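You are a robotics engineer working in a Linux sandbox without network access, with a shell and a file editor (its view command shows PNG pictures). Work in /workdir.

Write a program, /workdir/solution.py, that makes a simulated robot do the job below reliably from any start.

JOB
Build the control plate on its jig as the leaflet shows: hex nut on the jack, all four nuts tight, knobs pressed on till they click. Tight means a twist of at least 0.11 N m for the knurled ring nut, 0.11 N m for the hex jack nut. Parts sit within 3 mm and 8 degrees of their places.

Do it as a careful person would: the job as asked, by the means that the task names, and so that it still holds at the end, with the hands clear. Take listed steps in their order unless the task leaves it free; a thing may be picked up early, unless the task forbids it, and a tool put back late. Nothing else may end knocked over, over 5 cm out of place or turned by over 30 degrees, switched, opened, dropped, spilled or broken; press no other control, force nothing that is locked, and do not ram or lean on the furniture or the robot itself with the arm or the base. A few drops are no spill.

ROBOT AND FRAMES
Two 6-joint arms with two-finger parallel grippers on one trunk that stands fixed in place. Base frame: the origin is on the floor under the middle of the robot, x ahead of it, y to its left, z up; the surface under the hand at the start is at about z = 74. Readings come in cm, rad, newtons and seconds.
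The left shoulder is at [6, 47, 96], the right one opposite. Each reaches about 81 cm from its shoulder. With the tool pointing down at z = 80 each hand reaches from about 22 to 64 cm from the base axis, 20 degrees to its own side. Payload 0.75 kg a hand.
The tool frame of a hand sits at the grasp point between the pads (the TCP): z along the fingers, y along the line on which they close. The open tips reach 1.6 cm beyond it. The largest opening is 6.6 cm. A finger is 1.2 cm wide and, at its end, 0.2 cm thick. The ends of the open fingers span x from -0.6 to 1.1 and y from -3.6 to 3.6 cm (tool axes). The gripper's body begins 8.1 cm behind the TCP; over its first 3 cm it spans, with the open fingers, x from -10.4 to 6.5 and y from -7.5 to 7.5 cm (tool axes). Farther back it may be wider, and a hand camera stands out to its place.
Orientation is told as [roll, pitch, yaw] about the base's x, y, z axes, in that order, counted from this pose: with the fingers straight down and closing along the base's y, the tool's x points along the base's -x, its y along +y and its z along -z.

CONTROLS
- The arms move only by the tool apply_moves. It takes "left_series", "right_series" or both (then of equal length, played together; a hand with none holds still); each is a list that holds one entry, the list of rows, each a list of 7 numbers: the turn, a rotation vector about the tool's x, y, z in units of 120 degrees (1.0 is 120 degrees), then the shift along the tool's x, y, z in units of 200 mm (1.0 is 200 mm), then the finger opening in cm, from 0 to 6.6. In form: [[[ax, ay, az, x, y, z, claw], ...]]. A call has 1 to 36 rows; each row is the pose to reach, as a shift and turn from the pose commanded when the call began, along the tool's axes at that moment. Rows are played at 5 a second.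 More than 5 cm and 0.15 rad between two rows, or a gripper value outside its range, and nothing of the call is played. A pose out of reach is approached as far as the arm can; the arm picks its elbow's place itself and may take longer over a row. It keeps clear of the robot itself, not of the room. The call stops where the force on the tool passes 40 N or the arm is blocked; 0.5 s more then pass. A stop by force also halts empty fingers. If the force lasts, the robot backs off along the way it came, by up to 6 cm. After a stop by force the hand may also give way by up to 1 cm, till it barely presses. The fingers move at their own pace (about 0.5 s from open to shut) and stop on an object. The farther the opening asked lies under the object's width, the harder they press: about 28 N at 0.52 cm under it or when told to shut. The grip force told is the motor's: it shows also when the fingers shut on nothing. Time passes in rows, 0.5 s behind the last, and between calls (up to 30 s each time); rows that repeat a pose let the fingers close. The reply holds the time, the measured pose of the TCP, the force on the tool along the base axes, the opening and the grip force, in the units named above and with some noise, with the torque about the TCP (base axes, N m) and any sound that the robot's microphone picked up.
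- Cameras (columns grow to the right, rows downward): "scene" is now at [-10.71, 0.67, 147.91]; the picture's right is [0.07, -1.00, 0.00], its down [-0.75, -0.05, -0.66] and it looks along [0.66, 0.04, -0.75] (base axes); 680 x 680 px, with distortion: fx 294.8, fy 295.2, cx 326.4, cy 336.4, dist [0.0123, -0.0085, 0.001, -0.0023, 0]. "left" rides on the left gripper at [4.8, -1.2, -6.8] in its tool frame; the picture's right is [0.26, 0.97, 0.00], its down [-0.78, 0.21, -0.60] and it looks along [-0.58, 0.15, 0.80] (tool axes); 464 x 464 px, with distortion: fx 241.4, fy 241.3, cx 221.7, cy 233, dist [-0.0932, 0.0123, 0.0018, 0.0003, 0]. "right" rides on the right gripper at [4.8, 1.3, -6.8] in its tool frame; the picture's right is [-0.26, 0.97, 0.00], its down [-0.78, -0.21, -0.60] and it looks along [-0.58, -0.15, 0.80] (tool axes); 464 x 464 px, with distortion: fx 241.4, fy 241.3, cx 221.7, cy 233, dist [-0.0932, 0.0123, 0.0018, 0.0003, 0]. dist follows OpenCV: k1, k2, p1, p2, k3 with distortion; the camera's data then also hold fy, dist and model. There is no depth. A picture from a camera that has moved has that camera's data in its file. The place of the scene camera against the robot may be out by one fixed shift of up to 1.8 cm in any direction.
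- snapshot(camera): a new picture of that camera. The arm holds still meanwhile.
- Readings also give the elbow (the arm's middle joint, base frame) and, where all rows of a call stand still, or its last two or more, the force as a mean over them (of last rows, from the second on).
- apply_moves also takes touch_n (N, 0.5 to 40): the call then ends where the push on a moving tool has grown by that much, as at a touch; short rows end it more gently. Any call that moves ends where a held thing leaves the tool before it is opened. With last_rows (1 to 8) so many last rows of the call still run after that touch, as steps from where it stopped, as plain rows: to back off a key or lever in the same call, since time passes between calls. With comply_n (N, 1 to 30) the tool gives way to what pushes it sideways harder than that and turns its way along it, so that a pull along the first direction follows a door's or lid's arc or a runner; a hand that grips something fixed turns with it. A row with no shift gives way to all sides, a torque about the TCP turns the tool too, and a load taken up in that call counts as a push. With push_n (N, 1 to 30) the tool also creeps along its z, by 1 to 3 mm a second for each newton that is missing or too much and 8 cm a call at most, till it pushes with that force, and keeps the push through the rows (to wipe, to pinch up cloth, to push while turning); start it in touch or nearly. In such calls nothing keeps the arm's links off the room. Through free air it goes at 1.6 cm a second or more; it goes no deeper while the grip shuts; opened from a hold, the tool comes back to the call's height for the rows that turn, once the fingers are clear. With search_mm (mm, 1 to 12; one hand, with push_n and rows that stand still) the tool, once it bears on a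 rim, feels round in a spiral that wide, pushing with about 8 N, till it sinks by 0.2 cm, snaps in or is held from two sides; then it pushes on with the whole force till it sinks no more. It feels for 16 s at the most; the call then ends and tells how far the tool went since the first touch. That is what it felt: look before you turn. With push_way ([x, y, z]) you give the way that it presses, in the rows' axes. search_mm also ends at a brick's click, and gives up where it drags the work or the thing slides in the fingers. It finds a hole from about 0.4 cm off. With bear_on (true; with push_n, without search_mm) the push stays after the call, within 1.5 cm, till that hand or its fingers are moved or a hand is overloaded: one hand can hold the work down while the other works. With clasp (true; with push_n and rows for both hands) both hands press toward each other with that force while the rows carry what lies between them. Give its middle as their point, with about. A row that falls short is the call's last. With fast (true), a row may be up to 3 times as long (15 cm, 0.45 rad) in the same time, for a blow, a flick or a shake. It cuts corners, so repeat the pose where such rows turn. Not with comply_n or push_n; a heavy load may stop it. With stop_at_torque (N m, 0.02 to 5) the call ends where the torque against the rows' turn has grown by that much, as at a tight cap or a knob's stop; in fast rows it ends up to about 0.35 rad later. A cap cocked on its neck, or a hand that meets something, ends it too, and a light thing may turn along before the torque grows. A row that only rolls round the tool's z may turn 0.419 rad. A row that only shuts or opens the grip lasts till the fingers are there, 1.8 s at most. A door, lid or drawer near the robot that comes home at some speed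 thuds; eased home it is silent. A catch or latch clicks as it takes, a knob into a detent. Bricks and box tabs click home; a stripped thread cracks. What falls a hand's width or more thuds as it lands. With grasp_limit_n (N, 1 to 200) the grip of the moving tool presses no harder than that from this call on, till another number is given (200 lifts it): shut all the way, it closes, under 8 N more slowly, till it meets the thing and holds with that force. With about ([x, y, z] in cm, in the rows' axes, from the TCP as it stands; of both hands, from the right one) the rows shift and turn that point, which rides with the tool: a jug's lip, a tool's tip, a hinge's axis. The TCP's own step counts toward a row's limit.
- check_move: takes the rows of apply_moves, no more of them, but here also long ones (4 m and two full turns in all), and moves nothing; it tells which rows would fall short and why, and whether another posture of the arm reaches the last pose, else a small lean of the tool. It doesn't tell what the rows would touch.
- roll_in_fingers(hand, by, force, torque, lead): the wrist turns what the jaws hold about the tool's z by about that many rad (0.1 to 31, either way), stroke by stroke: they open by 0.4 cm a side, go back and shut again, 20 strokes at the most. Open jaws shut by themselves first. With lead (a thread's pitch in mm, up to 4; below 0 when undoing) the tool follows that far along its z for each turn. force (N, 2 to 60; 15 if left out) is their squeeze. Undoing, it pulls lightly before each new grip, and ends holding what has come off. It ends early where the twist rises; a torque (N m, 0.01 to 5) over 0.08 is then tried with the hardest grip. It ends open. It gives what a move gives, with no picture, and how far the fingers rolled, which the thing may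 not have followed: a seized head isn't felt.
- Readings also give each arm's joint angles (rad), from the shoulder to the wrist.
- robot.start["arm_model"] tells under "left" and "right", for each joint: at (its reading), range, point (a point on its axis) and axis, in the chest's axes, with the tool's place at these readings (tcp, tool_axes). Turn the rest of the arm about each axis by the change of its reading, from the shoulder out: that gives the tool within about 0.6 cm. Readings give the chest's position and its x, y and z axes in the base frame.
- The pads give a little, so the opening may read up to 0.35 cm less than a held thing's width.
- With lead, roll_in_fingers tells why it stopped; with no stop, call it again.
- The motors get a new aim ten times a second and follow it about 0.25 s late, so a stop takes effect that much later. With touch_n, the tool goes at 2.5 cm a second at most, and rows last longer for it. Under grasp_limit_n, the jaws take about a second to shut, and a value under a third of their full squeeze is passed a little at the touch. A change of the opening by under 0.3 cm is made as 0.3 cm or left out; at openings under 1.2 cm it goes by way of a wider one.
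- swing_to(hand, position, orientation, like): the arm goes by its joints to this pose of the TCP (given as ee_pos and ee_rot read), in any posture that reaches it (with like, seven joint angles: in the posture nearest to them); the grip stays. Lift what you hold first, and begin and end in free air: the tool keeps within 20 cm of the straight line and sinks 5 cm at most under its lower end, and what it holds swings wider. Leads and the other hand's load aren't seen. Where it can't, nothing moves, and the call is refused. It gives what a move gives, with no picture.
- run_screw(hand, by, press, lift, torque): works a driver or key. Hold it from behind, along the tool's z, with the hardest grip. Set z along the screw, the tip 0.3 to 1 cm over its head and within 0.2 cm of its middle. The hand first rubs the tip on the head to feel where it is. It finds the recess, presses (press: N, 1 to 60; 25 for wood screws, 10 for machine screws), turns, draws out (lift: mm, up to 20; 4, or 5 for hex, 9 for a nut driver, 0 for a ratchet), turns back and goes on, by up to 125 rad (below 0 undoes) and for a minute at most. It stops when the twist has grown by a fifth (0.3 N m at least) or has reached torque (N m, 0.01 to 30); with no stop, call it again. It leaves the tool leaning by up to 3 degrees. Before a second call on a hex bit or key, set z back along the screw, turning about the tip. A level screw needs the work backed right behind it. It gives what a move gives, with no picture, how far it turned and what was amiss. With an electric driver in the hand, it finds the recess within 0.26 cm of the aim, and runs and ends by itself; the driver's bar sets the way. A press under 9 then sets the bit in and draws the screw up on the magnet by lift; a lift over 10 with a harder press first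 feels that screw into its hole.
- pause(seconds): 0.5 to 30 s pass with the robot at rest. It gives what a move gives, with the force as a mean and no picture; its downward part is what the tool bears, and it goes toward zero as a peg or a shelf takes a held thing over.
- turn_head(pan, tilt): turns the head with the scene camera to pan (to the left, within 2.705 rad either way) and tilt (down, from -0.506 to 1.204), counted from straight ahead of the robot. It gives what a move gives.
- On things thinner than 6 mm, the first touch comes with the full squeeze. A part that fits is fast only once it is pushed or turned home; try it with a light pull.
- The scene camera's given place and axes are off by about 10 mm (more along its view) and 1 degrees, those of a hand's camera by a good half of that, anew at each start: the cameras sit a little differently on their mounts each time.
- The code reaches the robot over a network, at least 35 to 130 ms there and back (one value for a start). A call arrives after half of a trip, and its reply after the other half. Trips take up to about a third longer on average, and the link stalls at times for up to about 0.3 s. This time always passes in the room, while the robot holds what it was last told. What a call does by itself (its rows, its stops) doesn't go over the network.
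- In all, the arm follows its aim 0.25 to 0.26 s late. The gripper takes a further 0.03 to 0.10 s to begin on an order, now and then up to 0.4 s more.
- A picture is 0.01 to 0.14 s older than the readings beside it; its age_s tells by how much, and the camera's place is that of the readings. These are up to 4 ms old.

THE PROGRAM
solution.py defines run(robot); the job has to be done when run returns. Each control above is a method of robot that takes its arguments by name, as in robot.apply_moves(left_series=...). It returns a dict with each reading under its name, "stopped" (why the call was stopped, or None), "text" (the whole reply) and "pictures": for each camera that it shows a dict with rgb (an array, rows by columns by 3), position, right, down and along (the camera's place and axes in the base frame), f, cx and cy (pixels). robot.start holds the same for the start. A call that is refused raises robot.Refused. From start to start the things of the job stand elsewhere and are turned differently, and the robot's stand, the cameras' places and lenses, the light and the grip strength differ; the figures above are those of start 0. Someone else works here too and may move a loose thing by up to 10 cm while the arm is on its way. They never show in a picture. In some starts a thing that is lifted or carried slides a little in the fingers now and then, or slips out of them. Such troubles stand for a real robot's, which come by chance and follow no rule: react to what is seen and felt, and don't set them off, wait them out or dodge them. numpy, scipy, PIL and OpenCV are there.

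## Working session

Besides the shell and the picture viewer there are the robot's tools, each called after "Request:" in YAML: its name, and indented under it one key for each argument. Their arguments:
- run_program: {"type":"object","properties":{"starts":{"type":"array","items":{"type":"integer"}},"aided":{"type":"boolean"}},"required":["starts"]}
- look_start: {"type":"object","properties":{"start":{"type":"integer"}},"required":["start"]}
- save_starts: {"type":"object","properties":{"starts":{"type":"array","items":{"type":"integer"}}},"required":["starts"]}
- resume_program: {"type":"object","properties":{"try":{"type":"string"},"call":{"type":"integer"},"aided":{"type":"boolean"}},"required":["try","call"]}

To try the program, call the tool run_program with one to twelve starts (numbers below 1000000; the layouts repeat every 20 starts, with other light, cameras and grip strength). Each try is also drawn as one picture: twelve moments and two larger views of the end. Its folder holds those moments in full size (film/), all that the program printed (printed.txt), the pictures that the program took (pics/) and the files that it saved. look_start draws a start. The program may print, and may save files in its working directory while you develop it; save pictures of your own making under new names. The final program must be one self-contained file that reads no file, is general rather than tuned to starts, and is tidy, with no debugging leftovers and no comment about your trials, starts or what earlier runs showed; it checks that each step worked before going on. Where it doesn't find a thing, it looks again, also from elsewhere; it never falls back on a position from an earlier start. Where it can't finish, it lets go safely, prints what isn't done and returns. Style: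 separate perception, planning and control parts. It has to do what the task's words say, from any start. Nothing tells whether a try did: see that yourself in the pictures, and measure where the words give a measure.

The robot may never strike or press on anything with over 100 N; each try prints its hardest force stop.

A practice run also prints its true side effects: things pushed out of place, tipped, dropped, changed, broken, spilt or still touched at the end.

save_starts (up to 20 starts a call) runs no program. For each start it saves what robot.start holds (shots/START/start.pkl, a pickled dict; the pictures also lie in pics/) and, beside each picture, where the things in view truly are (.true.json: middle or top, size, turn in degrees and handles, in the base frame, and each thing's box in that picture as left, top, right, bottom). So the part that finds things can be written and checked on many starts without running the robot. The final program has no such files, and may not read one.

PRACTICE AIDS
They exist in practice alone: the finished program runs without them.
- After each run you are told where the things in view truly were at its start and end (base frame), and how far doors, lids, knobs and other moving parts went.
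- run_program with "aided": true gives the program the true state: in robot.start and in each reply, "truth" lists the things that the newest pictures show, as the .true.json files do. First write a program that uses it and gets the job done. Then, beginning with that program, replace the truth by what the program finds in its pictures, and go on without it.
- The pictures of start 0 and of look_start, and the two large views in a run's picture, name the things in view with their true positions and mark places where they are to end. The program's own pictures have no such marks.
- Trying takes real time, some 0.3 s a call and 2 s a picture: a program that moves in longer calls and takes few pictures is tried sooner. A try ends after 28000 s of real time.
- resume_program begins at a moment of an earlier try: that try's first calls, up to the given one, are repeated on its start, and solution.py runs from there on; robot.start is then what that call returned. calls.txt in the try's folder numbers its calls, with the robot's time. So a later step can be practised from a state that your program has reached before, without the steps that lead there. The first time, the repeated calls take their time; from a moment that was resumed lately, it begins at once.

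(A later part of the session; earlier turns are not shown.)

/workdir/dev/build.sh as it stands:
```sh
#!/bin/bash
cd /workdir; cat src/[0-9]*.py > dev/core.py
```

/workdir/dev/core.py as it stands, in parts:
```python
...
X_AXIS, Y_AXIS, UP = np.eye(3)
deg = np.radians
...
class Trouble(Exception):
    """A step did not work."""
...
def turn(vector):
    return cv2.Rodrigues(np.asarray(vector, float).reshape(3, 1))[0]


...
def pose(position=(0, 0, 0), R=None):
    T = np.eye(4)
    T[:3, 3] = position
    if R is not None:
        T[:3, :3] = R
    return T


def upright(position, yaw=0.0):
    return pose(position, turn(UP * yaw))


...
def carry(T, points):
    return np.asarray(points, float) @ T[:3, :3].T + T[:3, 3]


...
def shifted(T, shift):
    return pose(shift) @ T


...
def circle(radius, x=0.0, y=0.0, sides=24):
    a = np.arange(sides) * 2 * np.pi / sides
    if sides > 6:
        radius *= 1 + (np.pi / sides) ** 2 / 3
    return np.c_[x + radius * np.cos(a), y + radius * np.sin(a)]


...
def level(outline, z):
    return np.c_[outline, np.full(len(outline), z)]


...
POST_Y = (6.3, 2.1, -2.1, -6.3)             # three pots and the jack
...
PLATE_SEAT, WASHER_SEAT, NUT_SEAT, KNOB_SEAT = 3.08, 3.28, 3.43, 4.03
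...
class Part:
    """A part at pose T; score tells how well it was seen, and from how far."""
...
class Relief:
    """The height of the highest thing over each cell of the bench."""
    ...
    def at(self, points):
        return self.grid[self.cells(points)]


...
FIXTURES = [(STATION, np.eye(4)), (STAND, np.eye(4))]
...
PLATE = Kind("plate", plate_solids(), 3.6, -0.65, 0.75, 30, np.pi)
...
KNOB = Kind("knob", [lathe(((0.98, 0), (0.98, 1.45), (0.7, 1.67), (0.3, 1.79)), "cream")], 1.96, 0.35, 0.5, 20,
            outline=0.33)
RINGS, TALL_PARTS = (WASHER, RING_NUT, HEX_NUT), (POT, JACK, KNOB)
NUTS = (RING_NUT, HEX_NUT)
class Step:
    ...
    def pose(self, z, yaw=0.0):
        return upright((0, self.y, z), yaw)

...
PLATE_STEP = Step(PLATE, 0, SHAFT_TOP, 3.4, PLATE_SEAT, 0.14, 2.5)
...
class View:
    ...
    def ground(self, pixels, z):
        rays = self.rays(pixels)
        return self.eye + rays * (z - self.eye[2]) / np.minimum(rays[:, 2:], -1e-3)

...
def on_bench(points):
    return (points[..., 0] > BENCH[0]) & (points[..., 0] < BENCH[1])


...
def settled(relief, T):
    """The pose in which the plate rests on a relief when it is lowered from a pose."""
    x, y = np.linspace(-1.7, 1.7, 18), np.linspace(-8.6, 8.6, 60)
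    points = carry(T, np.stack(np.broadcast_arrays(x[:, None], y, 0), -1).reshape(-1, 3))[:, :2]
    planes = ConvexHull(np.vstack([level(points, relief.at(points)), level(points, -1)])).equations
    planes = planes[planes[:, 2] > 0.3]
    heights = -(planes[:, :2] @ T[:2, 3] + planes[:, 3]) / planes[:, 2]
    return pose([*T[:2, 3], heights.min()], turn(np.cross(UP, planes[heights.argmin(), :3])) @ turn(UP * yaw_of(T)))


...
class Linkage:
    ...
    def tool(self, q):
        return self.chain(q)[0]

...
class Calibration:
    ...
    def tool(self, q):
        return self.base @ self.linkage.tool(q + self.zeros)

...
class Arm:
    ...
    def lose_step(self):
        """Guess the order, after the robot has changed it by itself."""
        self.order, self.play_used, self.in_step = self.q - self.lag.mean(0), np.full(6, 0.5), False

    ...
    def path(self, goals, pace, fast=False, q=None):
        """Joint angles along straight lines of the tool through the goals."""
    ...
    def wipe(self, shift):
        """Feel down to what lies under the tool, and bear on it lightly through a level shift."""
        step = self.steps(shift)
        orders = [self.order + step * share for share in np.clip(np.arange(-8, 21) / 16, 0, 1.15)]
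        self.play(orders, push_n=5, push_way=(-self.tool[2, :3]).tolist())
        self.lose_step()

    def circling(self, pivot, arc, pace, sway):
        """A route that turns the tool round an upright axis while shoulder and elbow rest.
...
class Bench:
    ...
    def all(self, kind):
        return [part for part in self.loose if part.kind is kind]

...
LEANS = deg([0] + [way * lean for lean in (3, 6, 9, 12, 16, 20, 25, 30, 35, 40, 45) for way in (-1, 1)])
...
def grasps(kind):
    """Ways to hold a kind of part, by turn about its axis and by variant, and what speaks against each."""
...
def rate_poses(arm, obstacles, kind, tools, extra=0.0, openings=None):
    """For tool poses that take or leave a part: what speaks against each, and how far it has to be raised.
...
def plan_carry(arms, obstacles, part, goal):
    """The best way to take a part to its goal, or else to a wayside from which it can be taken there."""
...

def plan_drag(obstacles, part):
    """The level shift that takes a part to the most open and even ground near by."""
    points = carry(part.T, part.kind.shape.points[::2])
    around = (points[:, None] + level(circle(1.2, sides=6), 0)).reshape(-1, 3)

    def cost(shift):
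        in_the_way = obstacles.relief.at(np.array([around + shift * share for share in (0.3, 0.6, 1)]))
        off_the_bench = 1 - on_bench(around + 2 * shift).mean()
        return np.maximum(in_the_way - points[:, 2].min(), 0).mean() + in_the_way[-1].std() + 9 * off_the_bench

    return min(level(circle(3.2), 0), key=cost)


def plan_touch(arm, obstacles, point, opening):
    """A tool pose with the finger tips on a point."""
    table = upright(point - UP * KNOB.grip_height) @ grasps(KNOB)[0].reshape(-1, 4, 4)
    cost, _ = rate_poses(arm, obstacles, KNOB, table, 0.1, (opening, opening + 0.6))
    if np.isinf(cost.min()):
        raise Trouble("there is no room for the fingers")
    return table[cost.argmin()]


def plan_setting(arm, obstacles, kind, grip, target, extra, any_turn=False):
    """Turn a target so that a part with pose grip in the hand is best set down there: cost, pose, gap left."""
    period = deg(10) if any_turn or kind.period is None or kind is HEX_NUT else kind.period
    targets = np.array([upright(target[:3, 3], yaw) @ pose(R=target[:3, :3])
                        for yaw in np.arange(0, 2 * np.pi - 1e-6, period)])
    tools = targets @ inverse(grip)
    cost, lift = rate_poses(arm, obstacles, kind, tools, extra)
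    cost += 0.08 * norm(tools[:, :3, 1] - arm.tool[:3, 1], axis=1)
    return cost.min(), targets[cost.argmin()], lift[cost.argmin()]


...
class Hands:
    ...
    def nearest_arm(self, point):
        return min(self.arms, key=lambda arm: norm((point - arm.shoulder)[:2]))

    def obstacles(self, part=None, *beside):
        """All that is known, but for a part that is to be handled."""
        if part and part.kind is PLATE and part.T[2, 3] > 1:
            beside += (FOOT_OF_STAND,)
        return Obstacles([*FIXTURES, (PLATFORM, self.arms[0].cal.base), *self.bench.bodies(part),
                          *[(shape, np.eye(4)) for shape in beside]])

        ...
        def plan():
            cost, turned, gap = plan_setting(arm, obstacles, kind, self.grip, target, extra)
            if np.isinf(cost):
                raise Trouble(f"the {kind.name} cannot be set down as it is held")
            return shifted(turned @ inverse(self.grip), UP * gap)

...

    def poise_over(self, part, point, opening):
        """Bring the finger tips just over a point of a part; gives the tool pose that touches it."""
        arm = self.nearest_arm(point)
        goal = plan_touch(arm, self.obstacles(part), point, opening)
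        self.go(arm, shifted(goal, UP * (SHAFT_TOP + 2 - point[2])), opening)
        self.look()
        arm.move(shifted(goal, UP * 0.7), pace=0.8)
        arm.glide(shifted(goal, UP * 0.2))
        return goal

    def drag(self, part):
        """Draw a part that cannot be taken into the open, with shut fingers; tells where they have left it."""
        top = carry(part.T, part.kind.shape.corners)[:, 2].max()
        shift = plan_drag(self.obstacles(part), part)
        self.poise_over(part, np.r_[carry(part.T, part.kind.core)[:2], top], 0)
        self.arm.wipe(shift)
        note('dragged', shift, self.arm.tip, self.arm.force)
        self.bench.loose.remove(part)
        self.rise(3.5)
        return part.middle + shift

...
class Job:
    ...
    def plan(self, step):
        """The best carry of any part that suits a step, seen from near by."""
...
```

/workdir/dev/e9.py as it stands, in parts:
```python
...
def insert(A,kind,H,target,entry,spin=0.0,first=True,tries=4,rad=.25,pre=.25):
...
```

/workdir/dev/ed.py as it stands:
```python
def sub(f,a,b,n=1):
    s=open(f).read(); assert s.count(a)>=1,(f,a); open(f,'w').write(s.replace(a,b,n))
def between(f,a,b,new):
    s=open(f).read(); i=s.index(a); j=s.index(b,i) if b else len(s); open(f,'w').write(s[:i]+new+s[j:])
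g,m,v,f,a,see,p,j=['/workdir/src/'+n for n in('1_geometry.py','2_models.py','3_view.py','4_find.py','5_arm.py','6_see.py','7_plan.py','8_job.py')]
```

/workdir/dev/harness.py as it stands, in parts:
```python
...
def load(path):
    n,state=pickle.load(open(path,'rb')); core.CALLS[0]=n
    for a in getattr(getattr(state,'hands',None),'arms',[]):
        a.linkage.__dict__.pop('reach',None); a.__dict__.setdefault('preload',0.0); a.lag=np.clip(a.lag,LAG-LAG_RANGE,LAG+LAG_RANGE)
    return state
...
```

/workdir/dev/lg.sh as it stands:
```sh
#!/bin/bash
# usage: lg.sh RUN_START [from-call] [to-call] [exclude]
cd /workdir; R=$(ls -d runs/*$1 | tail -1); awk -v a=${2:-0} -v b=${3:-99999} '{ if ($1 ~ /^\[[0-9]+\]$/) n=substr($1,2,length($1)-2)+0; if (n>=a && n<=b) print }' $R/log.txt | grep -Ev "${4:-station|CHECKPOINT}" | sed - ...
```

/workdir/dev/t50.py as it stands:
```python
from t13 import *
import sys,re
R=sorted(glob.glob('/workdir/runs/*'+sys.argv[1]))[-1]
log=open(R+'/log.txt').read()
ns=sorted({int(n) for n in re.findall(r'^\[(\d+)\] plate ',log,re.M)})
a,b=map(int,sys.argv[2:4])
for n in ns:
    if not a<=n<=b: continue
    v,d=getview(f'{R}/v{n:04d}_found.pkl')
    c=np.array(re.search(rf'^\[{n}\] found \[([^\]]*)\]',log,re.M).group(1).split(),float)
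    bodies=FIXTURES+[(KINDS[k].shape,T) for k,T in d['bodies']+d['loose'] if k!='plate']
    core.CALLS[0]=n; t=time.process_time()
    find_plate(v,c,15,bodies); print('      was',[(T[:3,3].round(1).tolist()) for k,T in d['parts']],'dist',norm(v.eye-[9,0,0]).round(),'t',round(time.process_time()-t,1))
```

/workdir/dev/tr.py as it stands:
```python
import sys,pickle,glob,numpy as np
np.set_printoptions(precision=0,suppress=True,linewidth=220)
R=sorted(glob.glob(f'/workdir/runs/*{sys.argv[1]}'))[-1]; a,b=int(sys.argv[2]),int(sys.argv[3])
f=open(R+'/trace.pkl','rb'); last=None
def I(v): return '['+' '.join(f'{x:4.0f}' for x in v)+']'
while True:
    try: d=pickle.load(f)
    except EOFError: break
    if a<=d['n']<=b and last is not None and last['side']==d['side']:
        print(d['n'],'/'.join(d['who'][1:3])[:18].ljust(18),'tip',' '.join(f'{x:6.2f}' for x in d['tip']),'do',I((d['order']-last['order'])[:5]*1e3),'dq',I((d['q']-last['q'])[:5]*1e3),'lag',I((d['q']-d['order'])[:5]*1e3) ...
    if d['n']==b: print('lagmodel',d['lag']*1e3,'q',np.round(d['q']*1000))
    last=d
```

```bash
cd /workdir/dev; for r in 035_start144 034_start130 035_start162 045_start190; do echo $r; python3 t50.py $r 100 900 2>&1 | cut -c1-150 | head -24; done; ls -d ../runs/03[6-9]* ../runs/04[0-4]* | tr '\n' ' '; W=200 bash lg.sh 045_start183 240 268 station | grep -v "] plate" | cut -c1-200; python3 tr.py 045_start183 242 262 | cut -c1-190
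```

```text
035_start144
[280] plate [([12.0, -0.0, 1.7], 1, 0.75), ([12.0, -0.0, 1.7], 1, 0.75), ([12.0, -0.0, 1.7], 1, 0.74), ([12.0, -0.0, 1.7], 1, 0.74)]
      was [[12.0, -0.0, 1.7]] dist 21.0 t 1.2
[296] plate [([12.3, -0.4, 1.7], 1, 0.77), ([12.3, -0.4, 1.7], 1, 0.77), ([12.3, -0.4, 1.7], 1, 0.77), ([12.3, -0.4, 1.7], 1, 0.77)]
      was [[12.3, -0.4, 1.7]] dist 23.0 t 1.0
[302] plate [([12.3, -0.4, 1.7], 1, 0.74), ([12.3, -0.4, 1.7], 1, 0.74), ([12.3, -0.4, 1.7], 1, 0.74), ([12.3, -0.4, 1.7], 1, 0.74)]
      was [[12.3, -0.4, 1.7]] dist 21.0 t 1.0
[323] plate [([-5.2, -2.6, 0.4], 11, 0.92), ([-5.2, -2.6, 0.4], 11, 0.92), ([-5.2, -2.6, 0.4], 11, 0.92), ([-5.2, -2.6, 0.4], 11, 0.92)]
      was [[-5.2, -2.6, 0.5]] dist 26.0 t 1.1
[329] plate [([-5.2, -2.7, 0.5], 12, 0.91), ([-5.2, -2.7, 0.5], 12, 0.91), ([-5.2, -2.7, 0.5], 12, 0.91), ([-5.2, -2.7, 0.5], 12, 0.91)]
      was [[-5.2, -2.7, 0.5]] dist 29.0 t 1.0
[342] plate [([-5.2, -2.6, 0.5], 12, 0.89), ([-5.2, -2.6, 0.5], 12, 0.89), ([-5.2, -2.6, 0.5], 12, 0.89), ([-5.2, -2.6, 0.5], 12, 0.89)]
      was [[-5.2, -2.6, 0.5]] dist 29.0 t 1.0
[355] plate [([-5.2, -2.6, 0.5], 12, 0.9), ([-5.2, -2.6, 0.5], 12, 0.9), ([-5.2, -2.6, 0.5], 12, 0.9), ([-5.2, -2.6, 0.5], 12, 0.9)]
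      was [[-5.2, -2.6, 0.5]] dist 29.0 t 1.0
[368] plate [([-5.2, -2.6, 0.5], 11, 0.91), ([-5.2, -2.6, 0.5], 11, 0.91), ([-5.2, -2.6, 0.5], 11, 0.91), ([-5.2, -2.6, 0.5], 11, 0.91)]
      was [[-5.2, -2.6, 0.5]] dist 29.0 t 1.0
[381] plate [([-5.2, -2.7, 0.5], 12, 0.91), ([-5.2, -2.7, 0.5], 12, 0.91), ([-5.2, -2.7, 0.5], 12, 0.91), ([-5.2, -2.7, 0.5], 12, 0.91)]
      was [[-5.2, -2.7, 0.5]] dist 29.0 t 1.1
[394] plate [([-5.2, -2.7, 0.5], 12, 0.91), ([-5.2, -2.7, 0.5], 12, 0.91), ([-5.2, -2.7, 0.5], 12, 0.91), ([-5.2, -2.7, 0.5], 12, 0.91)]
      was [[-5.2, -2.7, 0.5]] dist 29.0 t 1.1
[407] plate [([-5.2, -2.6, 0.5], 12, 0.9), ([-5.2, -2.6, 0.5], 12, 0.9), ([-5.2, -2.6, 0.5], 12, 0.9), ([-5.2, -2.6, 0.5], 12, 0.9)]
      was [[-5.2, -2.6, 0.5]] dist 29.0 t 1.3
[420] plate [([-5.2, -2.7, 0.5], 12, 0.91), ([-5.2, -2.7, 0.5], 12, 0.91), ([-5.2, -2.7, 0.5], 12, 0.91), ([-5.2, -2.7, 0.5], 12, 0.91)]
      was [[-5.2, -2.7, 0.5]] dist 29.0 t 1.5
034_start130
[179] plate [([12.0, -0.0, 1.7], 0, 0.79), ([12.0, -0.0, 1.7], 0, 0.79), ([12.0, -0.0, 1.7], 0, 0.79), ([12.0, -0.0, 1.7], 0, 0.79)]
      was [[12.0, -0.0, 1.7]] dist 22.0 t 1.5
[195] plate [([12.0, 0.3, 1.7], 0, 0.79), ([12.0, 0.3, 1.7], 0, 0.79), ([12.0, 0.3, 1.7], 0, 0.79), ([12.0, 0.3, 1.7], 0, 0.79)]
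      was [[12.0, 0.3, 1.7]] dist 22.0 t 1.5
[197] plate [([11.9, 0.2, 1.7], 0, 0.79), ([11.9, 0.2, 1.7], 0, 0.79), ([11.9, 0.2, 1.7], 0, 0.79), ([11.9, 0.2, 1.7], 0, 0.79)]
      was [[11.9, 0.2, 1.7]] dist 22.0 t 1.5
035_start162
[236] plate [([12.0, -0.0, 1.7], 1, 0.76), ([12.0, -0.0, 1.7], 1, 0.76), ([12.0, -0.0, 1.7], 1, 0.76), ([12.0, -0.0, 1.7], 1, 0.76)]
      was [[12.0, -0.0, 1.7]] dist 21.0 t 1.5
[258] plate [([-5.4, -0.8, 0.4], 11, 0.87), ([-5.4, -0.8, 0.4], 11, 0.87), ([-5.4, -0.8, 0.4], 11, 0.87), ([-5.4, -0.8, 0.4], 11, 0.87)]
      was [[-5.4, -0.8, 0.4]] dist 26.0 t 1.6
[307] plate [([-5.4, -0.8, 0.5], 11, 0.89), ([-5.4, -0.8, 0.5], 11, 0.89), ([-5.4, -0.8, 0.5], 11, 0.89), ([-5.4, -0.8, 0.5], 11, 0.89)]
      was [[-5.4, -0.8, 0.5]] dist 29.0 t 1.4
045_start190
[183] plate [([12.0, 0.0, 1.7], 1, 0.85), ([12.0, 0.0, 1.7], 1, 0.85), ([12.0, 0.0, 1.7], 1, 0.85), ([12.0, 0.0, 1.7], 1, 0.85)]
      was [[12.0, 0.0, 1.7]] dist 21.0 t 1.2
[203] plate [([12.0, -0.0, 1.7], 1, 0.84), ([12.0, -0.0, 1.7], 1, 0.84), ([12.0, -0.0, 1.7], 1, 0.84), ([12.0, -0.0, 1.7], 1, 0.84)]
      was [[12.0, -0.0, 1.7]] dist 21.0 t 1.1
[223] plate [([12.0, -0.0, 1.7], 1, 0.84), ([12.0, -0.0, 1.7], 1, 0.84), ([12.0, -0.0, 1.7], 1, 0.84), ([12.0, -0.0, 1.7], 1, 0.84)]
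      was [[12.0, -0.0, 1.7]] dist 20.0 t 1.1
../runs/036_start144 ../runs/037_start147 ../runs/038_start150 ../runs/039_start155 ../runs/040_start147 ../runs/041_start160 ../runs/041_start161 ../runs/041_start163 ../runs/041_start164 ../runs/041_start165 ../runs/041_start166 ../runs/041_start167 ../runs/041_start168 ../runs/041_start169 ../runs/041_start170 ../runs/041_start171 ../runs/041_start172 ../runs/042_start166 ../runs/043_start166 ../runs/044_start166 [241] found [8.022 -0.797 0. ] [('plate', [9.0, -1.1, 0.3], 0, 8, 0.89)]
[241] plan plate inf left [9.036 -1.137 0.317] 8.072 False True [0. 0. 3.4]
[254] glide 8 [0.125 0.11 0.265]
[255] dragged [-2.276 2.276 0. ] [7.158 1.469 0.32 ] [5.2 0.9 9.5]
[262] found [6.747 1.139 0. ] []
[264] found [6.747 1.139 0. ] []
[267] found [6.747 1.139 0. ] [('plate', [9.0, -0.7, 0.6], 0, 21, 0.78)]
[267] TASK fetch plate 0 t 430.200 cpu 68 real 478
242 follow/move        tip -18.02  35.42  22.49 do [ 307 -1344 1598   -1    3] dq [ 290 -1328 1573    3   -1] lag [ -17   17    5    4   -7] u [  10    0   10] F [   7   -5   -1] 6.59 
243 park/choose        tip -17.97  35.69  22.49 do [   0    0    0    0    0] dq [  11   -1    1   -0    2] lag [  -6   16    6    4   -4] u [  10    0   10] F [   4   -2   -1] 6.59 
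246 follow/move        tip   9.22  -0.97   2.01 do [   1   82   32   -2 -112] dq [   3   75   32    0 -114] lag [  -3    6    3    1    5] u [  10   10   10] F [   4    2    3] 0.00 
247 nudge/glide        tip   9.18  -1.00   1.51 do [   0    7   -0    3   -5] dq [   0    6    5    0  -11] lag [  -3    4    8   -2   -1] u [  10   10   10] F [   4    2    4] 0.00 
248 nudge/glide        tip   9.07  -1.09   1.26 do [  -0    3   -0   -0   -3] dq [   1    1    6   -2   -3] lag [  -2    3   14   -4   -1] u [  10   10   10] F [  -1   -2    4] 0.00 
249 nudge/glide        tip   9.03  -1.18   0.92 do [  -0    1   -0   -3   -8] dq [  -0    4    2   -1   -4] lag [  -2    6   16   -2    3] u [  10   10   10] F [  -6   -6    4] 0.00 
250 follow/move        tip   8.84  -1.15   1.13 do [   0   -8   -7    2   14] dq [   2   -6    4   -1    7] lag [  -0    7   27   -5   -5] u [  10   10    0] F [  -7   -7    3] 0.00 
251 nudge/glide        tip   9.32  -0.66   1.61 do [  -0    3   -0  -10  -20] dq [   0    2  -13    1  -18] lag [   0    7   14    6   -3] u [   9   10    0] F [  -2   -2    2] 0.00 
252 nudge/glide        tip   9.33  -0.95   1.52 do [  -0    1    0   -8   17] dq [  -0   -0    1  -12    8] lag [   0    6   15    2  -11] u [   8   10    0] F [   0   -1    0] 0.00 
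253 nudge/glide        tip   9.15  -0.94   1.41 do [   0    1    0    6    6] dq [   1    1   -0    5    6] lag [   1    5   15    0  -12] u [   9   10    0] F [  -4   -3    2] 0.00 
254 nudge/glide        tip   9.05  -1.12   0.92 do [  -0    3   -0   -6   -2] dq [  -1   10   -6    0    9] lag [   0   12    9    7   -1] u [   8   10    0] F [ -14  -12    3] 0.00 
255 wipe/drag          tip   7.16   1.47   0.32 do [   8   -3    0  198    4] dq [   4   21  -12  186  -25] lag [  -4   35   -3   -5  -30] u [  10    9    0] F [   5    1   10] 0.00 
256 follow/move        tip   6.32   1.07   1.17 do [  -4  -70  -13  -12   27] dq [   2  -21   -1    1   68] lag [   2   85    9    8   10] u [   5    0    0] F [  -2   -3   -5] 0.00 
257 follow/move        tip   5.63   0.63   2.56 do [   0  -25  -13    0   84] dq [   1  -29   -1   -3   70] lag [   3   81   21    5   -4] u [   5    0    0] F [  -2   -2   -5] 0.00 
258 go/park            tip   6.12   1.00   4.49 do [   0    0    0    0    0] dq [  -1  -25  -10   -1    6] lag [   2   56   11    4    2] u [   5    0    0] F [  -3   -1   -6] 0.00 
259 follow/move        tip -18.06 -35.40  22.73 do [-287 -1382 1451 -141  342] dq [-282 -1411 1431 -145  339] lag [   6   28   -9    0   -1] u [   0    0   10] F [   6    4    0] 6.59 
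260 park/choose        tip -18.16 -35.48  22.65 do [   0    0    0    0    0] dq [  -1   -3    5    0   -1] lag [   6   25   -3    0   -2] u [   0    0   10] F [   6    4    1] 6.59 
```

```bash
cd /workdir; for f in $(grep -l dragged runs/0[34]*/log.txt); do echo == $f; grep -B30 -A12 dragged $f | grep "dragged\|] plan\|] found" | cut -c1-170 | head -24; done 2>/dev/null | head -120
```

```text
== runs/036_start144/log.txt
[327] plan plate inf left [-5.154 -2.638  0.45 ] 11.421 False True [0.  0.  3.4]
[329] found [-5.174 -2.638  0.   ] [('plate', [-5.2, -2.6, 0.5], 3, 12, 0.91)]
[329] plan plate inf left [-5.167 -2.65   0.476] 11.669 False True [0.  0.  3.4]
[339] dragged [-3.218  0.     0.   ] [-7.208 -2.095  0.277] [12.1  6.6  6.8]
[344] found [-8.406 -2.649  0.   ] [('plate', [-6.0, -2.4, 0.0], 1, 0, 0.87)]
[348] plan plate inf left [-6.045 -2.401  0.016] 0.211 False True [0.  0.  3.4]
[350] found [-6.045 -2.401  0.   ] [('plate', [-6.1, -2.4, 0.0], 1, 0, 0.91)]
[350] plan plate inf left [-6.059 -2.398  0.019] 0.473 False True [0.  0.  3.4]
[356] dragged [-2.276  2.276  0.   ] [-7.411  0.128  0.28 ] [-2.1 -5.5  5.9]
[361] found [-8.335 -0.122  0.   ] [('plate', [-6.3, -1.9, 0.0], 1, 0, 0.89)]
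[365] plan plate inf left [-6.281 -1.93   0.014] 0.259 False True [0.  0.  3.4]
[367] found [-6.28 -1.93  0.  ] [('plate', [-6.3, -2.0, 0.0], 1, 1, 0.92)]
[367] plan plate inf left [-6.297 -1.95   0.024] 0.621 False True [0.  0.  3.4]
[373] dragged [-1.609  2.787  0.   ] [-7.535  0.744  0.271] [ -8.  -10.1   5.3]
[378] found [-7.907  0.837  0.   ] [('plate', [-6.6, -1.0, 0.0], 1, 0, 0.91)]
== runs/040_start147/log.txt
[542] found [ 0.  -6.3  0. ] []
[544] found [ 0.  -6.3  0. ] [('washer', [3.9, -7.2, 0.8], 0, 0, 0.58)]
[544] plan washer 1.066 right [ 3.889 -7.214  0.77 ] 3.000 True True [ 0.   -6.3   3.55]
[546] found [ 3.889 -7.214  0.   ] [('knob', [5.0, -8.4, -0.0], -4, 0, 0.66)]
[553] plan washer inf left [ 3.693 -7.199  0.565] 37.810 False True [ 0.   -6.3   3.55]
[564] dragged [2.276 2.276 0.   ] [ 6.534 -4.482  0.178] [ -9.3 -11.3   6.1]
[571] found [ 6.015 -4.924  0.   ] []
[573] found [ 6.015 -4.924  0.   ] [('washer', [3.9, -7.1, 0.8], 0, 0, 0.62)]
[573] plan washer 1.173 right [ 3.935 -7.112  0.77 ] 3.000 True True [ 0.   -6.3   3.55]
[577] found [ 3.935 -7.112  0.   ] [('knob', [5.1, -8.5, -0.0], -7, 0, 0.66)]
[584] plan washer inf left [ 3.743 -7.069  0.549] 37.132 False True [ 0.   -6.3   3.55]
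[596] dragged [2.276 2.276 0.   ] [ 6.421 -4.323  0.166] [-4.1 -5.1  4.6]
[603] found [ 6.064 -4.793  0.   ] [('washer', [4.0, -7.0, 0.8], 0, 0, 0.49)]
[603] plan washer 1.274 right [ 4.03  -6.964  0.77 ] 3.000 True True [ 0.   -6.3   3.55]
[607] found [ 4.03  -6.964  0.   ] [('knob', [5.1, -8.5, -0.0], 6, 0, 0.67)]
[614] plan washer inf left [ 3.829 -7.006  0.498] 34.313 False True [ 0.   -6.3   3.55]
[620] dragged [2.276 2.276 0.   ] [ 6.685 -4.21   0.299] [ -9.8 -12.1   8.4]
[627] found [ 6.147 -4.731  0.   ] [('washer', [6.2, -4.8, -0.0], 0, 0, 0.78)]
[627] plan washer 0.532 left [ 6.182 -4.824 -0.   ] 8.998 True True [ 0.   -6.3   3.55]
[629] found [ 6.182 -4.824  0.   ] [('knob', [5.1, -8.4, -0.0], -1, 0, 0.78), ('washer', [6.2, -4.8, -0.0], 0, 0, 0.76)]
[636] plan washer 0.649 left [ 6.168 -4.816 -0.001] 9.480 True True [ 0.   -6.3   3.55]
== runs/041_start166/log.txt
[644] found [ 0.  -6.3  0. ] []
[646] found [ 0.  -6.3  0. ] []
[649] found [ 0.  -6.3  0. ] []
[656] plan washer inf left [ 2.774 -5.823  1.671] 89.909 False True [ 0.   -6.3   3.55]
[663] plan washer inf left [ 2.762 -5.837  1.613] 89.324 False True [ 0.   -6.3   3.55]
[670] dragged [3.218 0.    0.   ] [ 6.423 -6.347  0.287] [-5.9  5.3  7. ]
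[675] found [ 5.906 -5.835  0.   ] [('washer', [5.8, -5.8, -0.0], 0, 0, 0.68)]
[675] plan washer 0.667 left [ 5.758 -5.768 -0.001] 11.998 True True [ 0.   -6.3   3.55]
[677] found [ 5.758 -5.768  0.   ] [('washer', [5.8, -5.8, -0.0], 0, 0, 0.68)]
[677] plan washer 0.676 left [ 5.79  -5.803 -0.   ] 11.999 True True [ 0.   -6.3   3.55]
== runs/045_start183/log.txt
[231] found [12.  0.  0.] []
[233] found [-9. 22.  0.] []
[235] found [ 9. 24.  0.] []
[237] found [12.  8.  0.] []
[239] found [-9.  6.  0.] [('plate', [8.0, -0.8, 1.6], 3, 4, 0.69)]
[239] plan plate 1.218 left [ 8.023 -0.789  1.571] 20.681 False True [0.  0.  3.4]
[241] found [ 8.022 -0.797  0.   ] [('plate', [9.0, -1.1, 0.3], 0, 8, 0.89)]
[241] plan plate inf left [ 9.036 -1.137  0.317] 8.072 False True [0.  0.  3.4]
[255] dragged [-2.276  2.276  0.   ] [7.158 1.469 0.32 ] [5.2 0.9 9.5]
[262] found [6.747 1.139 0.   ] []
[264] found [6.747 1.139 0.   ] []
[297] found [ 8.636 -0.317  0.   ] []
[299] found [12.  0.  0.] []
[301] found [-9. 22.  0.] []
[303] found [ 9. 24.  0.] []
[305] found [12.  8.  0.] [('plate', [8.7, -0.3, 1.5], 2, 7, 0.69)]
[305] plan plate 1.936 left [ 8.654 -0.279  1.501] 19.974 False True [0.  0.  3.4]
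[307] found [ 8.664 -0.287  0.   ] [('plate', [8.9, -0.7, 0.3], 0, 8, 0.87)]
[307] plan plate inf left [ 8.943 -0.736  0.324] 7.798 False True [0.  0.  3.4]
[321] dragged [-2.276  2.276  0.   ] [7.173 1.484 0.301] [-3.6 -8.4  9. ]
[328] found [6.654 1.539 0.   ] []
[330] found [6.654 1.539 0.   ] []
[343] found [9.828 0.829 0.   ] []
[345] found [12.  0.  0.] []
== runs/045_start193/log.txt
[770] found [ 0.  -6.3  0. ] []
[772] found [ 0.  -6.3  0. ] []
[775] found [ 0.  -6.3  0. ] []
[782] plan washer inf left [ 2.544 -5.645  1.229] 34.627 False True [ 0.   -6.3   3.55]
[789] plan washer inf left [ 2.541 -5.651  1.3  ] 35.373 False True [ 0.   -6.3   3.55]
[797] dragged [3.218 0.    0.   ] [ 6.375 -5.041  0.26 ] [-0.3  2.4  7.2]
[802] found [ 5.802 -5.65   0.   ] [('washer', [5.5, -5.6, -0.0], 0, 0, 0.64)]
[802] plan washer 0.552 right [ 5.518 -5.607 -0.   ] 8.999 True True [ 0.   -6.3   3.55]
[804] found [ 5.518 -5.607  0.   ] [('knob', [6.0, -0.1, -0.0], -2, 0, 0.68), ('washer', [5.5, -5.6, -0.0], 0, 0, 0.63)]
[804] plan washer 0.562 right [ 5.491 -5.624 -0.   ] 8.999 True True [ 0.   -6.3   3.55]
```

```bash
cd /workdir; python3 dev/tr.py 045_start193 795 801 | cut -c1-190;  python3 dev/tr.py 041_start166 668 674 | cut -c1-190; python3 dev/tr.py 036_start144 337 343 | cut -c1-190; python3 dev/tr.py 036_start144 355 360 | cut -c1-190;  python3 dev/tr.py 045_start183 320 325 | cut -c1-190; grep -v station runs/036_start144/log.txt | tail -30 | cut -c1-160; grep -v "station\|\] plate" runs/035_start162/log.txt | sed -n '/^\[250/,/^\[330/p' | cut -c1-160 | head -40
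```

```text
795 nudge/glide        tip   2.80  -5.71   2.14 do [  -0    0    0   -1   10] dq [   0    0    5   -4   -0] lag [  -1   10    2   -2   -1] u [  10   10   10] F [  -4   -6    3] 0.00 
796 nudge/glide        tip   2.73  -5.64   2.11 do [   0    0   -0    4   -9] dq [   0    1   -2    4    1] lag [  -0   11   -0   -2    9] u [  10   10   10] F [  -4   -5    1] 0.00 
797 wipe/drag          tip   6.38  -5.04   0.26 do [  -4    9   -1 -143 -106] dq [  -2   53  -16 -144 -149] lag [   2   56  -15   -2  -33] u [   0   10    9] F [  -0    2    7] 0.00 
798 follow/move        tip   6.05  -5.63   1.86 do [   0  -55  -30   10   30] dq [  -1  -31    2    8   59] lag [   0   79   17   -5   -4] u [   5    0    0] F [   1    1   -4] 0.00 
799 follow/move        tip   5.76  -6.19   2.81 do [   0  -18   -5    5   53] dq [  -0  -15   -6    1   52] lag [   0   82   17   -9   -5] u [   5    0    0] F [  -1   -1   -6] 0.00 
800 go/look_at         tip   5.97  -5.68   4.58 do [   0    0    0    0    0] dq [  -0  -28   -4    8    4] lag [  -0   54   13   -1   -2] u [   5    0    0] F [  -1   -1   -5] 0.00 
801 follow/move        tip   5.18  -6.34   8.94 do [ -75   61 -203  246  271] dq [ -72   16 -204  249  271] lag [   3   10   11    2   -2] u [   0   10    0] F [ -14  -14   -1] 6.59 
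lagmodel [[-1.  9. -4. -3. -2. -4.]
 [ 4. 51. 12. -1.  6.  3.]] q [ 871. -361.  438.  -29. 1397.   43.]
668 nudge/glide        tip   2.98  -6.10   2.88 do [  -0    0   -0   -5   -4] dq [   0   -1    2   -1  -14] lag [  -2   15   -2    4    8] u [  10   10   10] F [  -2    1    2] 0.00 
669 nudge/glide        tip   2.84  -6.01   2.84 do [  -0    0    0   -2   13] dq [   1    2   -3   -4   10] lag [  -1   17   -6    2    5] u [  10   10   10] F [  -8    9    2] 0.00 
670 wipe/drag          tip   6.42  -6.35   0.29 do [   4    6   -1  121 -127] dq [   2   55    1  120 -185] lag [  -2   66   -4    1  -53] u [  10   10    8] F [  -6    5    7] 0.00 
671 follow/move        tip   6.02  -5.74   1.30 do [  -2  -39  -19   -7   11] dq [   3  -19   -3   -5   58] lag [   2   86   12    3   -5] u [   5    0    0] F [   2   -0   -4] 0.00 
672 follow/move        tip   5.61  -5.30   2.68 do [   0  -18  -13   -5   67] dq [  -0  -19  -15   -2   68] lag [   2   85   10    6   -4] u [   5    0    0] F [   0   -0   -4] 0.00 
673 go/look_at         tip   5.88  -5.73   4.53 do [   0    0    0    0    0] dq [  -0  -26   -9   -6   11] lag [   1   59    1    1    7] u [   5    0    0] F [   0    0   -4] 0.00 
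674 follow/move        tip   4.77  -4.81   8.39 do [  32  -17 -113  -94  219] dq [  26  -23 -100  -87  209] lag [  -4   53   14    7   -3] u [  10    0    0] F [  -2    0   -4] 6.59 
lagmodel [[-3. 12.  1. -2. -1. -5.]
 [ 1. 46. 11.  4.  6.  4.]] q [-756. -384.  509.    2. 1327.  -56.]
337 nudge/glide        tip  -5.28  -2.62   1.51 do [   0    4   -0    0   -6] dq [   2    6   -3   -1    1] lag [  -2    8   12   -2    2] u [  10   10    0] F [  -9   -7    3] 0.00 
338 nudge/glide        tip  -5.22  -2.57   1.34 do [  -0    3   -0   -4   -5] dq [  -0    6   -5    0   -1] lag [  -1   11    7    2    6] u [  10   10    0] F [ -10   -8    2] 0.00 
339 follow/wipe        tip  -7.21  -2.09   0.28 do [  44 -110  150    0  -67] dq [  35  -44  132   -7 -132] lag [ -11   77  -11   -4  -60] u [  10    0   10] F [  12    7    7] 0.00 
340 follow/move        tip  -8.00  -2.03   3.12 do [ -12  -38  -31   -2   16] dq [  11  -60    7    3   70] lag [  11   55   26    1   -6] u [   5    0    0] F [   3    3   -4] 0.00 
341 follow/move        tip  -8.15  -2.18   4.00 do [   0  -19    7    0   28] dq [  -0  -20    4    0   20] lag [  11   54   23    1  -15] u [   5    0   10] F [   8    8   -4] 0.00 
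342 go/look_at         tip  -7.66  -2.26   4.63 do [   0    0    0    0    0] dq [  -7   -5  -16   -3   17] lag [   4   49    8   -2    2] u [   5    0   10] F [  -1   -1   -4] 0.00 
343 follow/move        tip  -8.41  -2.61  13.30 do [   3 -131  -71    8  226] dq [   4 -141  -59    6  214] lag [   5   39   20   -4  -10] u [   0    0    0] F [  -2   -1   -5] 6.60 
lagmodel [[-3.  5.  3. -4. -4. -1.]
 [ 5. 48. 14. -1. -1.  5.]] q [ 759. -807. 1122.   20. 1254.   38.]
355 nudge/glide        tip  -6.07  -2.36   0.48 do [  -0    1   -0   -7  -10] dq [  -0    3   -3   -3   -8] lag [  -0   10    9    3    7] u [  10   10    0] F [  -7   -7    2] 0.00 
356 follow/wipe        tip  -7.41   0.13   0.28 do [  63  -37    8    0    7] dq [  55    6   -3   -7  -35] lag [  -9   52   -2   -4  -34] u [  10    0   10] F [  -2   -6    6] 0.00 
357 follow/move        tip  -8.02   0.03   2.31 do [ -11  -57  -18   -2   41] dq [   5  -39   -1    4   63] lag [   8   71   14    2  -12] u [   5    0    0] F [  -1   -1   -6] 0.00 
358 follow/move        tip  -8.17  -0.09   3.38 do [   0  -13   -3    0   38] dq [   0  -21   -0    1   28] lag [   8   63   16    3  -23] u [   5    0    0] F [   7    6   -5] 0.00 
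359 go/look_at         tip  -7.95  -0.29   4.27 do [   0    0    0    0    0] dq [  -4  -15   -5   -5   20] lag [   4   48   11   -2   -2] u [   5    0    0] F [  -2   -1   -4] 0.00 
360 follow/move        tip  -8.51  -0.16  12.77 do [  12 -120  -81    7  212] dq [   7 -123  -77   10  207] lag [  -1   45   16    1   -7] u [  10    0    0] F [  -1    0   -5] 6.54 
lagmodel [[-1.  6.  5. -3. -4.  1.]
 [ 6. 45.  9. -1. -1.  5.]] q [ 794. -731. 1005.   24. 1308.   28.]
320 nudge/glide        tip   9.00  -0.71   1.42 do [   0    4    0    2   23] dq [   0    3    2    1   17] lag [   2    9    6   -1   -1] u [   0   10    0] F [   1    2    1] 0.00 
321 wipe/drag          tip   7.17   1.48   0.30 do [   8   -2    0  193    3] dq [  -1   26   -6  183  -28] lag [  -7   37    0  -12  -32] u [  10    8    0] F [  -4   -8    9] 0.00 
322 follow/move        tip   5.93   1.21   0.58 do [  -7  -58  -13  -21   34] dq [   7  -13    1    5   65] lag [   7   82   15   15   -1] u [   5    0    0] F [   1    0   -5] 0.00 
323 follow/move        tip   4.83   0.80   2.07 do [   3  -27  -10    3   91] dq [   4  -32    0    1   84] lag [   9   78   25   13   -8] u [  10    0    0] F [  -2   -2   -4] 0.00 
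324 go/park            tip   5.61   0.88   3.91 do [   0    0    0    0    0] dq [  -5  -26   -4  -10    1] lag [   3   51   21    3   -7] u [  10    0    0] F [   3    4   -5] 0.00 
325 follow/move        tip -18.50 -35.77  22.39 do [-289 -1395 1489 -144  303] dq [-290 -1432 1470 -144  306] lag [   2   15    2    3   -4] u [   0    0   10] F [   6    5    0] 6.59 
lagmodel [[-3. 15. -2. -4. -8. -2.]
 [ 4. 33. 17.  3.  7.  2.]] q [  475. -1743.  2020.    42.  1294.    -0.]
[378] plate 1.900 0.878 0.905 [-6.641 -1.017  0.028] [-0.069 -0.087  0.56 ] -0.000
[378] plate 4 0.723 0.905 [-6.641 -1.017  0.028] [-0.074 -0.088  0.559] -0.000
[378] found [-7.907  0.837  0.   ] [('plate', [-6.6, -1.0, 0.0], 1, 0, 0.91)]
[378] TASK fetch plate 0 t 605.100 cpu 13 real 367
[380] sight pot -2.100 seated 0.950 6.506 0.717 [-0.035 -2.074  1.826] 1.037 0.797
[380] sight jack -6.300 seated 0.871 4.780 0.630 [-0.006 -6.319  0.804] 0.548 -0.073
[382] sight pot 6.300 seated 0.960 6.376 0.697 [-0.032  6.337  1.84 ] 0.271 0.297
[382] sight pot 2.100 seated 0.980 7.121 0.743 [-0.026  2.125  1.81 ] 0.651 -0.859
[382] sight pot -2.100 seated 0.973 9.719 0.748 [-0.026 -2.111  1.808] 0.282 0.650
[382] sight jack -6.300 seated 0.881 4.388 0.741 [-0.033 -6.367  0.798] 0.371 1.193
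[382] plan plate 1.192 right [-6.641 -1.017  0.028] 16.070 True True [0.  0.  3.4]
[384] plate 0.400 0.931 0.919 [-6.651 -0.994  0.025] [ 0.074 -0.512  0.646] -0.000
[384] plate 1.900 0.846 0.919 [-6.651 -0.994  0.025] [ 0.079 -0.495  0.648] -0.000
[384] plate 4 0.701 0.919 [-6.651 -0.994  0.025] [ 0.077 -0.504  0.647] -0.000
[384] found [-6.642 -1.017  0.   ] [('plate', [-6.7, -1.0, 0.0], 1, 1, 0.92)]
[384] plan plate 1.085 right [-6.651 -0.994  0.025] 8.944 True True [0.  0.  3.4]
[386] seen plate 0.860 [-0.008 -0.031  0.007 -0.    -0.    -0.001]
[393] glide 6 [ 0.035 -0.094 -0.043]
[396] sink 3 0.326 [-0.067 -0.011 -0.279] [-0.1 -1.3  6.9]
[397] grip [ 0.035 -0.094  0.   ] 3.480 29.700 [-6.757  0.938  0.168]
[398] held plate 0.901 0.901 [-0.064  0.02   0.002 -0.001  0.003  0.005]
[402] held plate 0.816 0.816 [-0.    -0.002 -0.     0.003  0.001  0.   ]
[409] glide 7 [ 0.031 -0.003 -0.062]
[414] sink 5 0 [0.05  0.037 0.077] [-5.  -3.   1.7]
[418] sight plate 0 seated 1.000 41.047 0.902 [-0.043  0.009  3.164] 0.350 0.043
[418] sight pot 6.300 seated 0.913 0.593 0.859 [-0.033  6.302  1.808] 0.539 -0.229
[418] sight pot 2.100 seated 0.901 1.170 0.848 [-0.032  2.093  1.805] 0.769 -0.922
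[418] sight pot -2.100 seated 0.946 0.958 0.735 [-0.037 -2.119  1.789] 0.209 0.436
[418] TASK fetch washer 6.300 t 667.400 cpu 18 real 426
[418] ENOUGH
```

```bash
cd /workdir; cat > /tmp/e3.py <<'E'
import sys; sys.path.insert(0,'/workdir/dev')
from ed import *
between(p,'def plan_drag(','def plan_setting','''def plan_drag(obstacles, part):
    """The point by which a part is drawn, and the level shift that takes it to open and even ground near by."""
    points = carry(part.T, part.kind.shape.points[::2])
    around = (points[:, None] + level(circle(1.2, sides=6), 0)).reshape(-1, 3)

    def cost(shift):
        way = np.array([0.3, 0.6, 1])[:, None, None] * shift
        struck, near = obstacles.relief.at(points + way), obstacles.relief.at(around + way)
        return (20 * np.maximum(struck - points[:, 2] - 0.2, 0).mean() + np.maximum(near - points[:, 2].min(), 0).mean()
                + near[-1].std() + 9 * (1 - on_bench(around + 2 * shift).mean()))

    shift = min(level(circle(3.2), 0), key=cost)
    if part.kind is PLATE:      # too heavy to follow by friction: a corner of the fingers hooks into a hole
        return max(carry(part.T, np.array([(0, y, PLATE.height) for y in POST_Y[1:3]])), key=shift.dot), shift
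    return np.r_[carry(part.T, part.kind.core)[:2], points[:, 2].max()], shift


def plan_touch(arm, obstacles, point, opening, least_lean):
    """A tool pose with the finger tips on a point."""
    table = upright(point - UP * KNOB.grip_height) @ grasps(KNOB)[0][:, abs(LEANS) >= least_lean].reshape(-1, 4, 4)
    cost, _ = rate_poses(arm, obstacles, KNOB, table, 0.1, (opening, opening + 0.6))
    if np.isinf(cost.min()):
        raise Trouble("there is no room for the fingers")
    return table[cost.argmin()]


''')
sub(j,'def poise_over(self, part, point, opening):','def poise_over(self, part, point, opening, least_lean=0.0):')
sub(j,'self.obstacles(part), point, opening)','self.obstacles(part), point, opening, least_lean)')
between(j,'        top = carry(part.T, part.kind.shape.corners)[:, 2].max()\n        shift = plan_drag','        self.arm.wipe(','''        point, shift = plan_drag(self.obstacles(part), part)
        self.poise_over(part, point, 0, deg(18) * (part.kind is PLATE))
''')
sub(a,'''push_way=(-self.tool[2, :3]).tolist())
        self.lose_step()
''','''push_way=(-self.tool[2, :3]).tolist())
        self.lose_step()
        self.order[1], self.play_used[1] = self.order[1] + 0.035, 1     # the push stays in the order
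''')
E
python3 /tmp/e3.py; bash dev/build.sh; cat > dev/t51.py <<'E'
from harness import *
import main
np.set_printoptions(precision=2,suppress=True)
job=load('/workdir/runs/045_start183/ck0199.pkl'); H=job.hands
print([(p.kind.name,p.T[:3,3].round(1).tolist()) for p in job.bench.loose if p.kind not in RINGS])
plate=job.bench.all(PLATE)[0]; T0=plate.T.copy()
for T in [T0,upright((-5.2,-2.6,0.45))@pose(R=turn(Y_AXIS*deg(-12))),upright((-6.1,-2.4,0)),upright((5.3,-2,0.45))@pose(R=turn(Y_AXIS*deg(12))),upright((7,-3,0)),upright((15.5,0,0.1))]:
    plate.T=T.copy(); print('--')
    for k in range(5):
        O=H.obstacles(plate); plan=plan_carry(H.arms,O,plate,PLATE_STEP.pose(3.4))
        point,shift=plan_drag(O,plate); arm=H.nearest_arm(point)
        try: t=plan_touch(arm,O,point,0,deg(18)); t=np.degrees(np.arccos(-t[2,2])).round()
        except Trouble as e: t=str(e)
        print(plate.T[:3,3],'cost %.1f'%plan.cost,plan.arm.side,'point',point,'shift',shift,t)
        if np.isfinite(plan.cost): break
        plate.T=settled(Relief(FIXTURES),shifted(plate.T,shift))
E
cd dev; python3 t51.py
```

```text
[('knob', [-8.0, 13.0, -0.0]), ('knob', [6.8, 1.4, -0.0]), ('knob', [14.6, 31.2, -0.0]), ('plate', [9.0, -1.2, 0.3])]
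--
[ 9.03 -1.2   0.31] cost inf left point [ 8.98 -3.3   0.52] shift [-2.79 -1.61  0.  ] 20.0
[ 6.24 -2.81 -0.  ] cost inf left point [ 6.25 -0.71  0.2 ] shift [2.79 1.61 0.  ] 20.0
[ 9.03 -1.2   0.11] cost inf left point [ 9.   -3.3   0.31] shift [-2.79 -1.61  0.  ] 20.0
[ 6.24 -2.81 -0.  ] cost inf left point [ 6.25 -0.71  0.2 ] shift [2.79 1.61 0.  ] 20.0
[ 9.03 -1.2   0.11] cost inf left point [ 9.   -3.3   0.31] shift [-2.79 -1.61  0.  ] 20.0
--
[-5.2  -2.6   0.45] cost inf left point [-5.24 -0.5   0.65] shift [-3.11  0.83  0.  ] 20.0
[-8.31 -1.77 -0.  ] cost 0.6 left point [-8.31  0.33  0.2 ] shift [1.61 2.79 0.  ] 20.0
--
[-6.1 -2.4  0. ] cost inf left point [-6.1 -0.3  0.2] shift [-1.61  2.79  0.  ] 20.0
[-7.71  0.39 -0.  ] cost 0.6 left point [-7.71  2.49  0.2 ] shift [-2.79  1.61  0.  ] 20.0
--
[ 5.3  -2.    0.45] cost inf left point [ 5.34 -4.1   0.65] shift [ 2.79 -1.61  0.  ] 20.0
[ 8.09 -3.61 -0.  ] cost 1.4 right point [ 8.09 -1.51  0.2 ] shift [-2.28  2.28  0.  ] 20.0
--
[ 7. -3.  0.] cost 1.2 right point [ 7.  -0.9  0.2] shift [1.61 2.79 0.  ] 20.0
--
[15.5  0.   0.1] cost inf left point [15.5  2.1  0.3] shift [0.   3.22 0.  ] 40.0
[15.5   3.22 -0.  ] cost inf left point [15.5   5.32  0.2 ] shift [0.   3.22 0.  ] 30.0
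[15.5   6.44 -0.  ] cost inf left point [15.5   8.54  0.2 ] shift [0.   3.22 0.  ] 25.0
[15.5   9.65 -0.  ] cost inf left point [15.5  11.75  0.2 ] shift [0.   3.22 0.  ] 20.0
[15.5  12.87 -0.  ] cost inf left point [15.5  14.97  0.2 ] shift [0.   3.22 0.  ] 20.0
```

```bash
cd /workdir; cat > /tmp/e4.py <<'E'
import sys; sys.path.insert(0,'/workdir/dev')
from ed import *
between(p,'def plan_drag(','def plan_touch','''def open_ways(obstacles, part):
    """Level shifts of one drag, those first that take a part to the most open and even ground."""
    points = carry(part.T, part.kind.shape.points[::2])
    around = (points[:, None] + level(circle(1.2, sides=6), 0)).reshape(-1, 3)

    def cost(shift):
        in_the_way = obstacles.relief.at(np.array([around + shift * share for share in (0.3, 0.6, 1)]))
        off_the_bench = 1 - on_bench(around + 2 * shift).mean()
        return np.maximum(in_the_way - points[:, 2].min(), 0).mean() + in_the_way[-1].std() + 9 * off_the_bench

    return sorted(level(circle(3.2), 0), key=cost)


def plan_drag(arms, obstacles, part):
    """The point by which a part is drawn toward a place where it can be taken, and the shift."""
    shifts = open_ways(obstacles, part)
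    if part.kind is not PLATE:
        return np.r_[carry(part.T, part.kind.core)[:2], carry(part.T, part.kind.shape.corners)[:, 2].max()], shifts[0]
    face = carry(part.T, PLATE_FACE)

    def frees(shift):
        struck = (obstacles.relief.at(face + np.linspace(0, 1, 16)[:, None, None] * shift) > face[:, 2] + 0.3).mean(1)
        return struck.max() < struck[0] + 0.006 and np.isfinite(
            plan_carry(arms, obstacles, Part(PLATE, shifted(part.T, shift)), PLATE_STEP.pose(PLATE_SEAT)).cost)

    shift = next((shift for count in range(1, 6) for shift in shifts if frees(count * shift)), shifts[0])
    # The plate does not follow by friction, so a corner of the fingers is hooked into a hole.
    return max(carry(part.T, np.array([(0, y, PLATE.height) for y in POST_Y[1:3]])), key=shift.dot), shift


''')
sub(f,'''    x, y = np.linspace(-1.7, 1.7, 18), np.linspace(-8.6, 8.6, 60)
    points = carry(T, np.stack(np.broadcast_arrays(x[:, None], y, 0), -1).reshape(-1, 3))[:, :2]
''','''    points = carry(T, PLATE_FACE)[:, :2]
''')
sub(m,'''RINGS, TALL_PARTS =''','''PLATE_FACE = np.array(list(itertools.product(np.linspace(-1.7, 1.7, 18), np.linspace(-8.6, 8.6, 60), [0])))
RINGS, TALL_PARTS =''')
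sub(j,'plan_drag(self.obstacles(part), part)','plan_drag(self.arms, self.obstacles(part), part)')
sub('/workdir/dev/t51.py','plan_drag(O,plate)','plan_drag(H.arms,O,plate)')
sub('/workdir/dev/t51.py',"shift,t)","shift,t,round(time.process_time()))")
E
python3 /tmp/e4.py; bash dev/build.sh; cd dev; python3 t51.py
```

```text
[('knob', [-8.0, 13.0, -0.0]), ('knob', [6.8, 1.4, -0.0]), ('knob', [14.6, 31.2, -0.0]), ('plate', [9.0, -1.2, 0.3])]
--
[ 9.03 -1.2   0.31] cost inf left point [ 8.98 -3.3   0.52] shift [-0.   -3.22  0.  ] 20.0 1
[ 9.03 -4.42  0.11] cost 1.3 right point [ 9.02 -2.32  0.31] shift [0.   3.22 0.  ] 20.0 2
--
[-5.2  -2.6   0.45] cost inf left point [-5.24 -0.5   0.65] shift [-3.11  0.83  0.  ] 20.0 2
[-8.31 -1.77 -0.  ] cost 0.6 left point [-8.31  0.33  0.2 ] shift [1.61 2.79 0.  ] 20.0 3
--
[-6.1 -2.4  0. ] cost inf left point [-6.1 -0.3  0.2] shift [-1.61  2.79  0.  ] 20.0 3
[-7.71  0.39 -0.  ] cost 0.6 left point [-7.71  2.49  0.2 ] shift [-2.79  1.61  0.  ] 20.0 4
--
[ 5.3  -2.    0.45] cost inf left point [5.34 0.1  0.65] shift [0.   3.22 0.  ] 20.0 5
[ 5.3   1.22 -0.  ] cost inf left point [5.3  3.32 0.2 ] shift [0.   3.22 0.  ] 20.0 6
[ 5.3   4.44 -0.  ] cost inf left point [5.3  6.54 0.2 ] shift [0.   3.22 0.  ] 20.0 6
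[ 5.3   7.65 -0.  ] cost 1.0 left point [5.3  9.75 0.2 ] shift [0.   3.22 0.  ] 20.0 7
--
[ 7. -3.  0.] cost 1.2 right point [ 7.  -0.9  0.2] shift [0.   3.22 0.  ] 20.0 7
--
[15.5  0.   0.1] cost inf left point [15.5  2.1  0.3] shift [0.   3.22 0.  ] 40.0 16
[15.5   3.22 -0.  ] cost inf left point [15.5   5.32  0.2 ] shift [-0.83  3.11  0.  ] 30.0 16
[14.67  6.33  0.12] cost 3.1 left point [14.68  8.43  0.32] shift [0.   3.22 0.  ] 25.0 17
```

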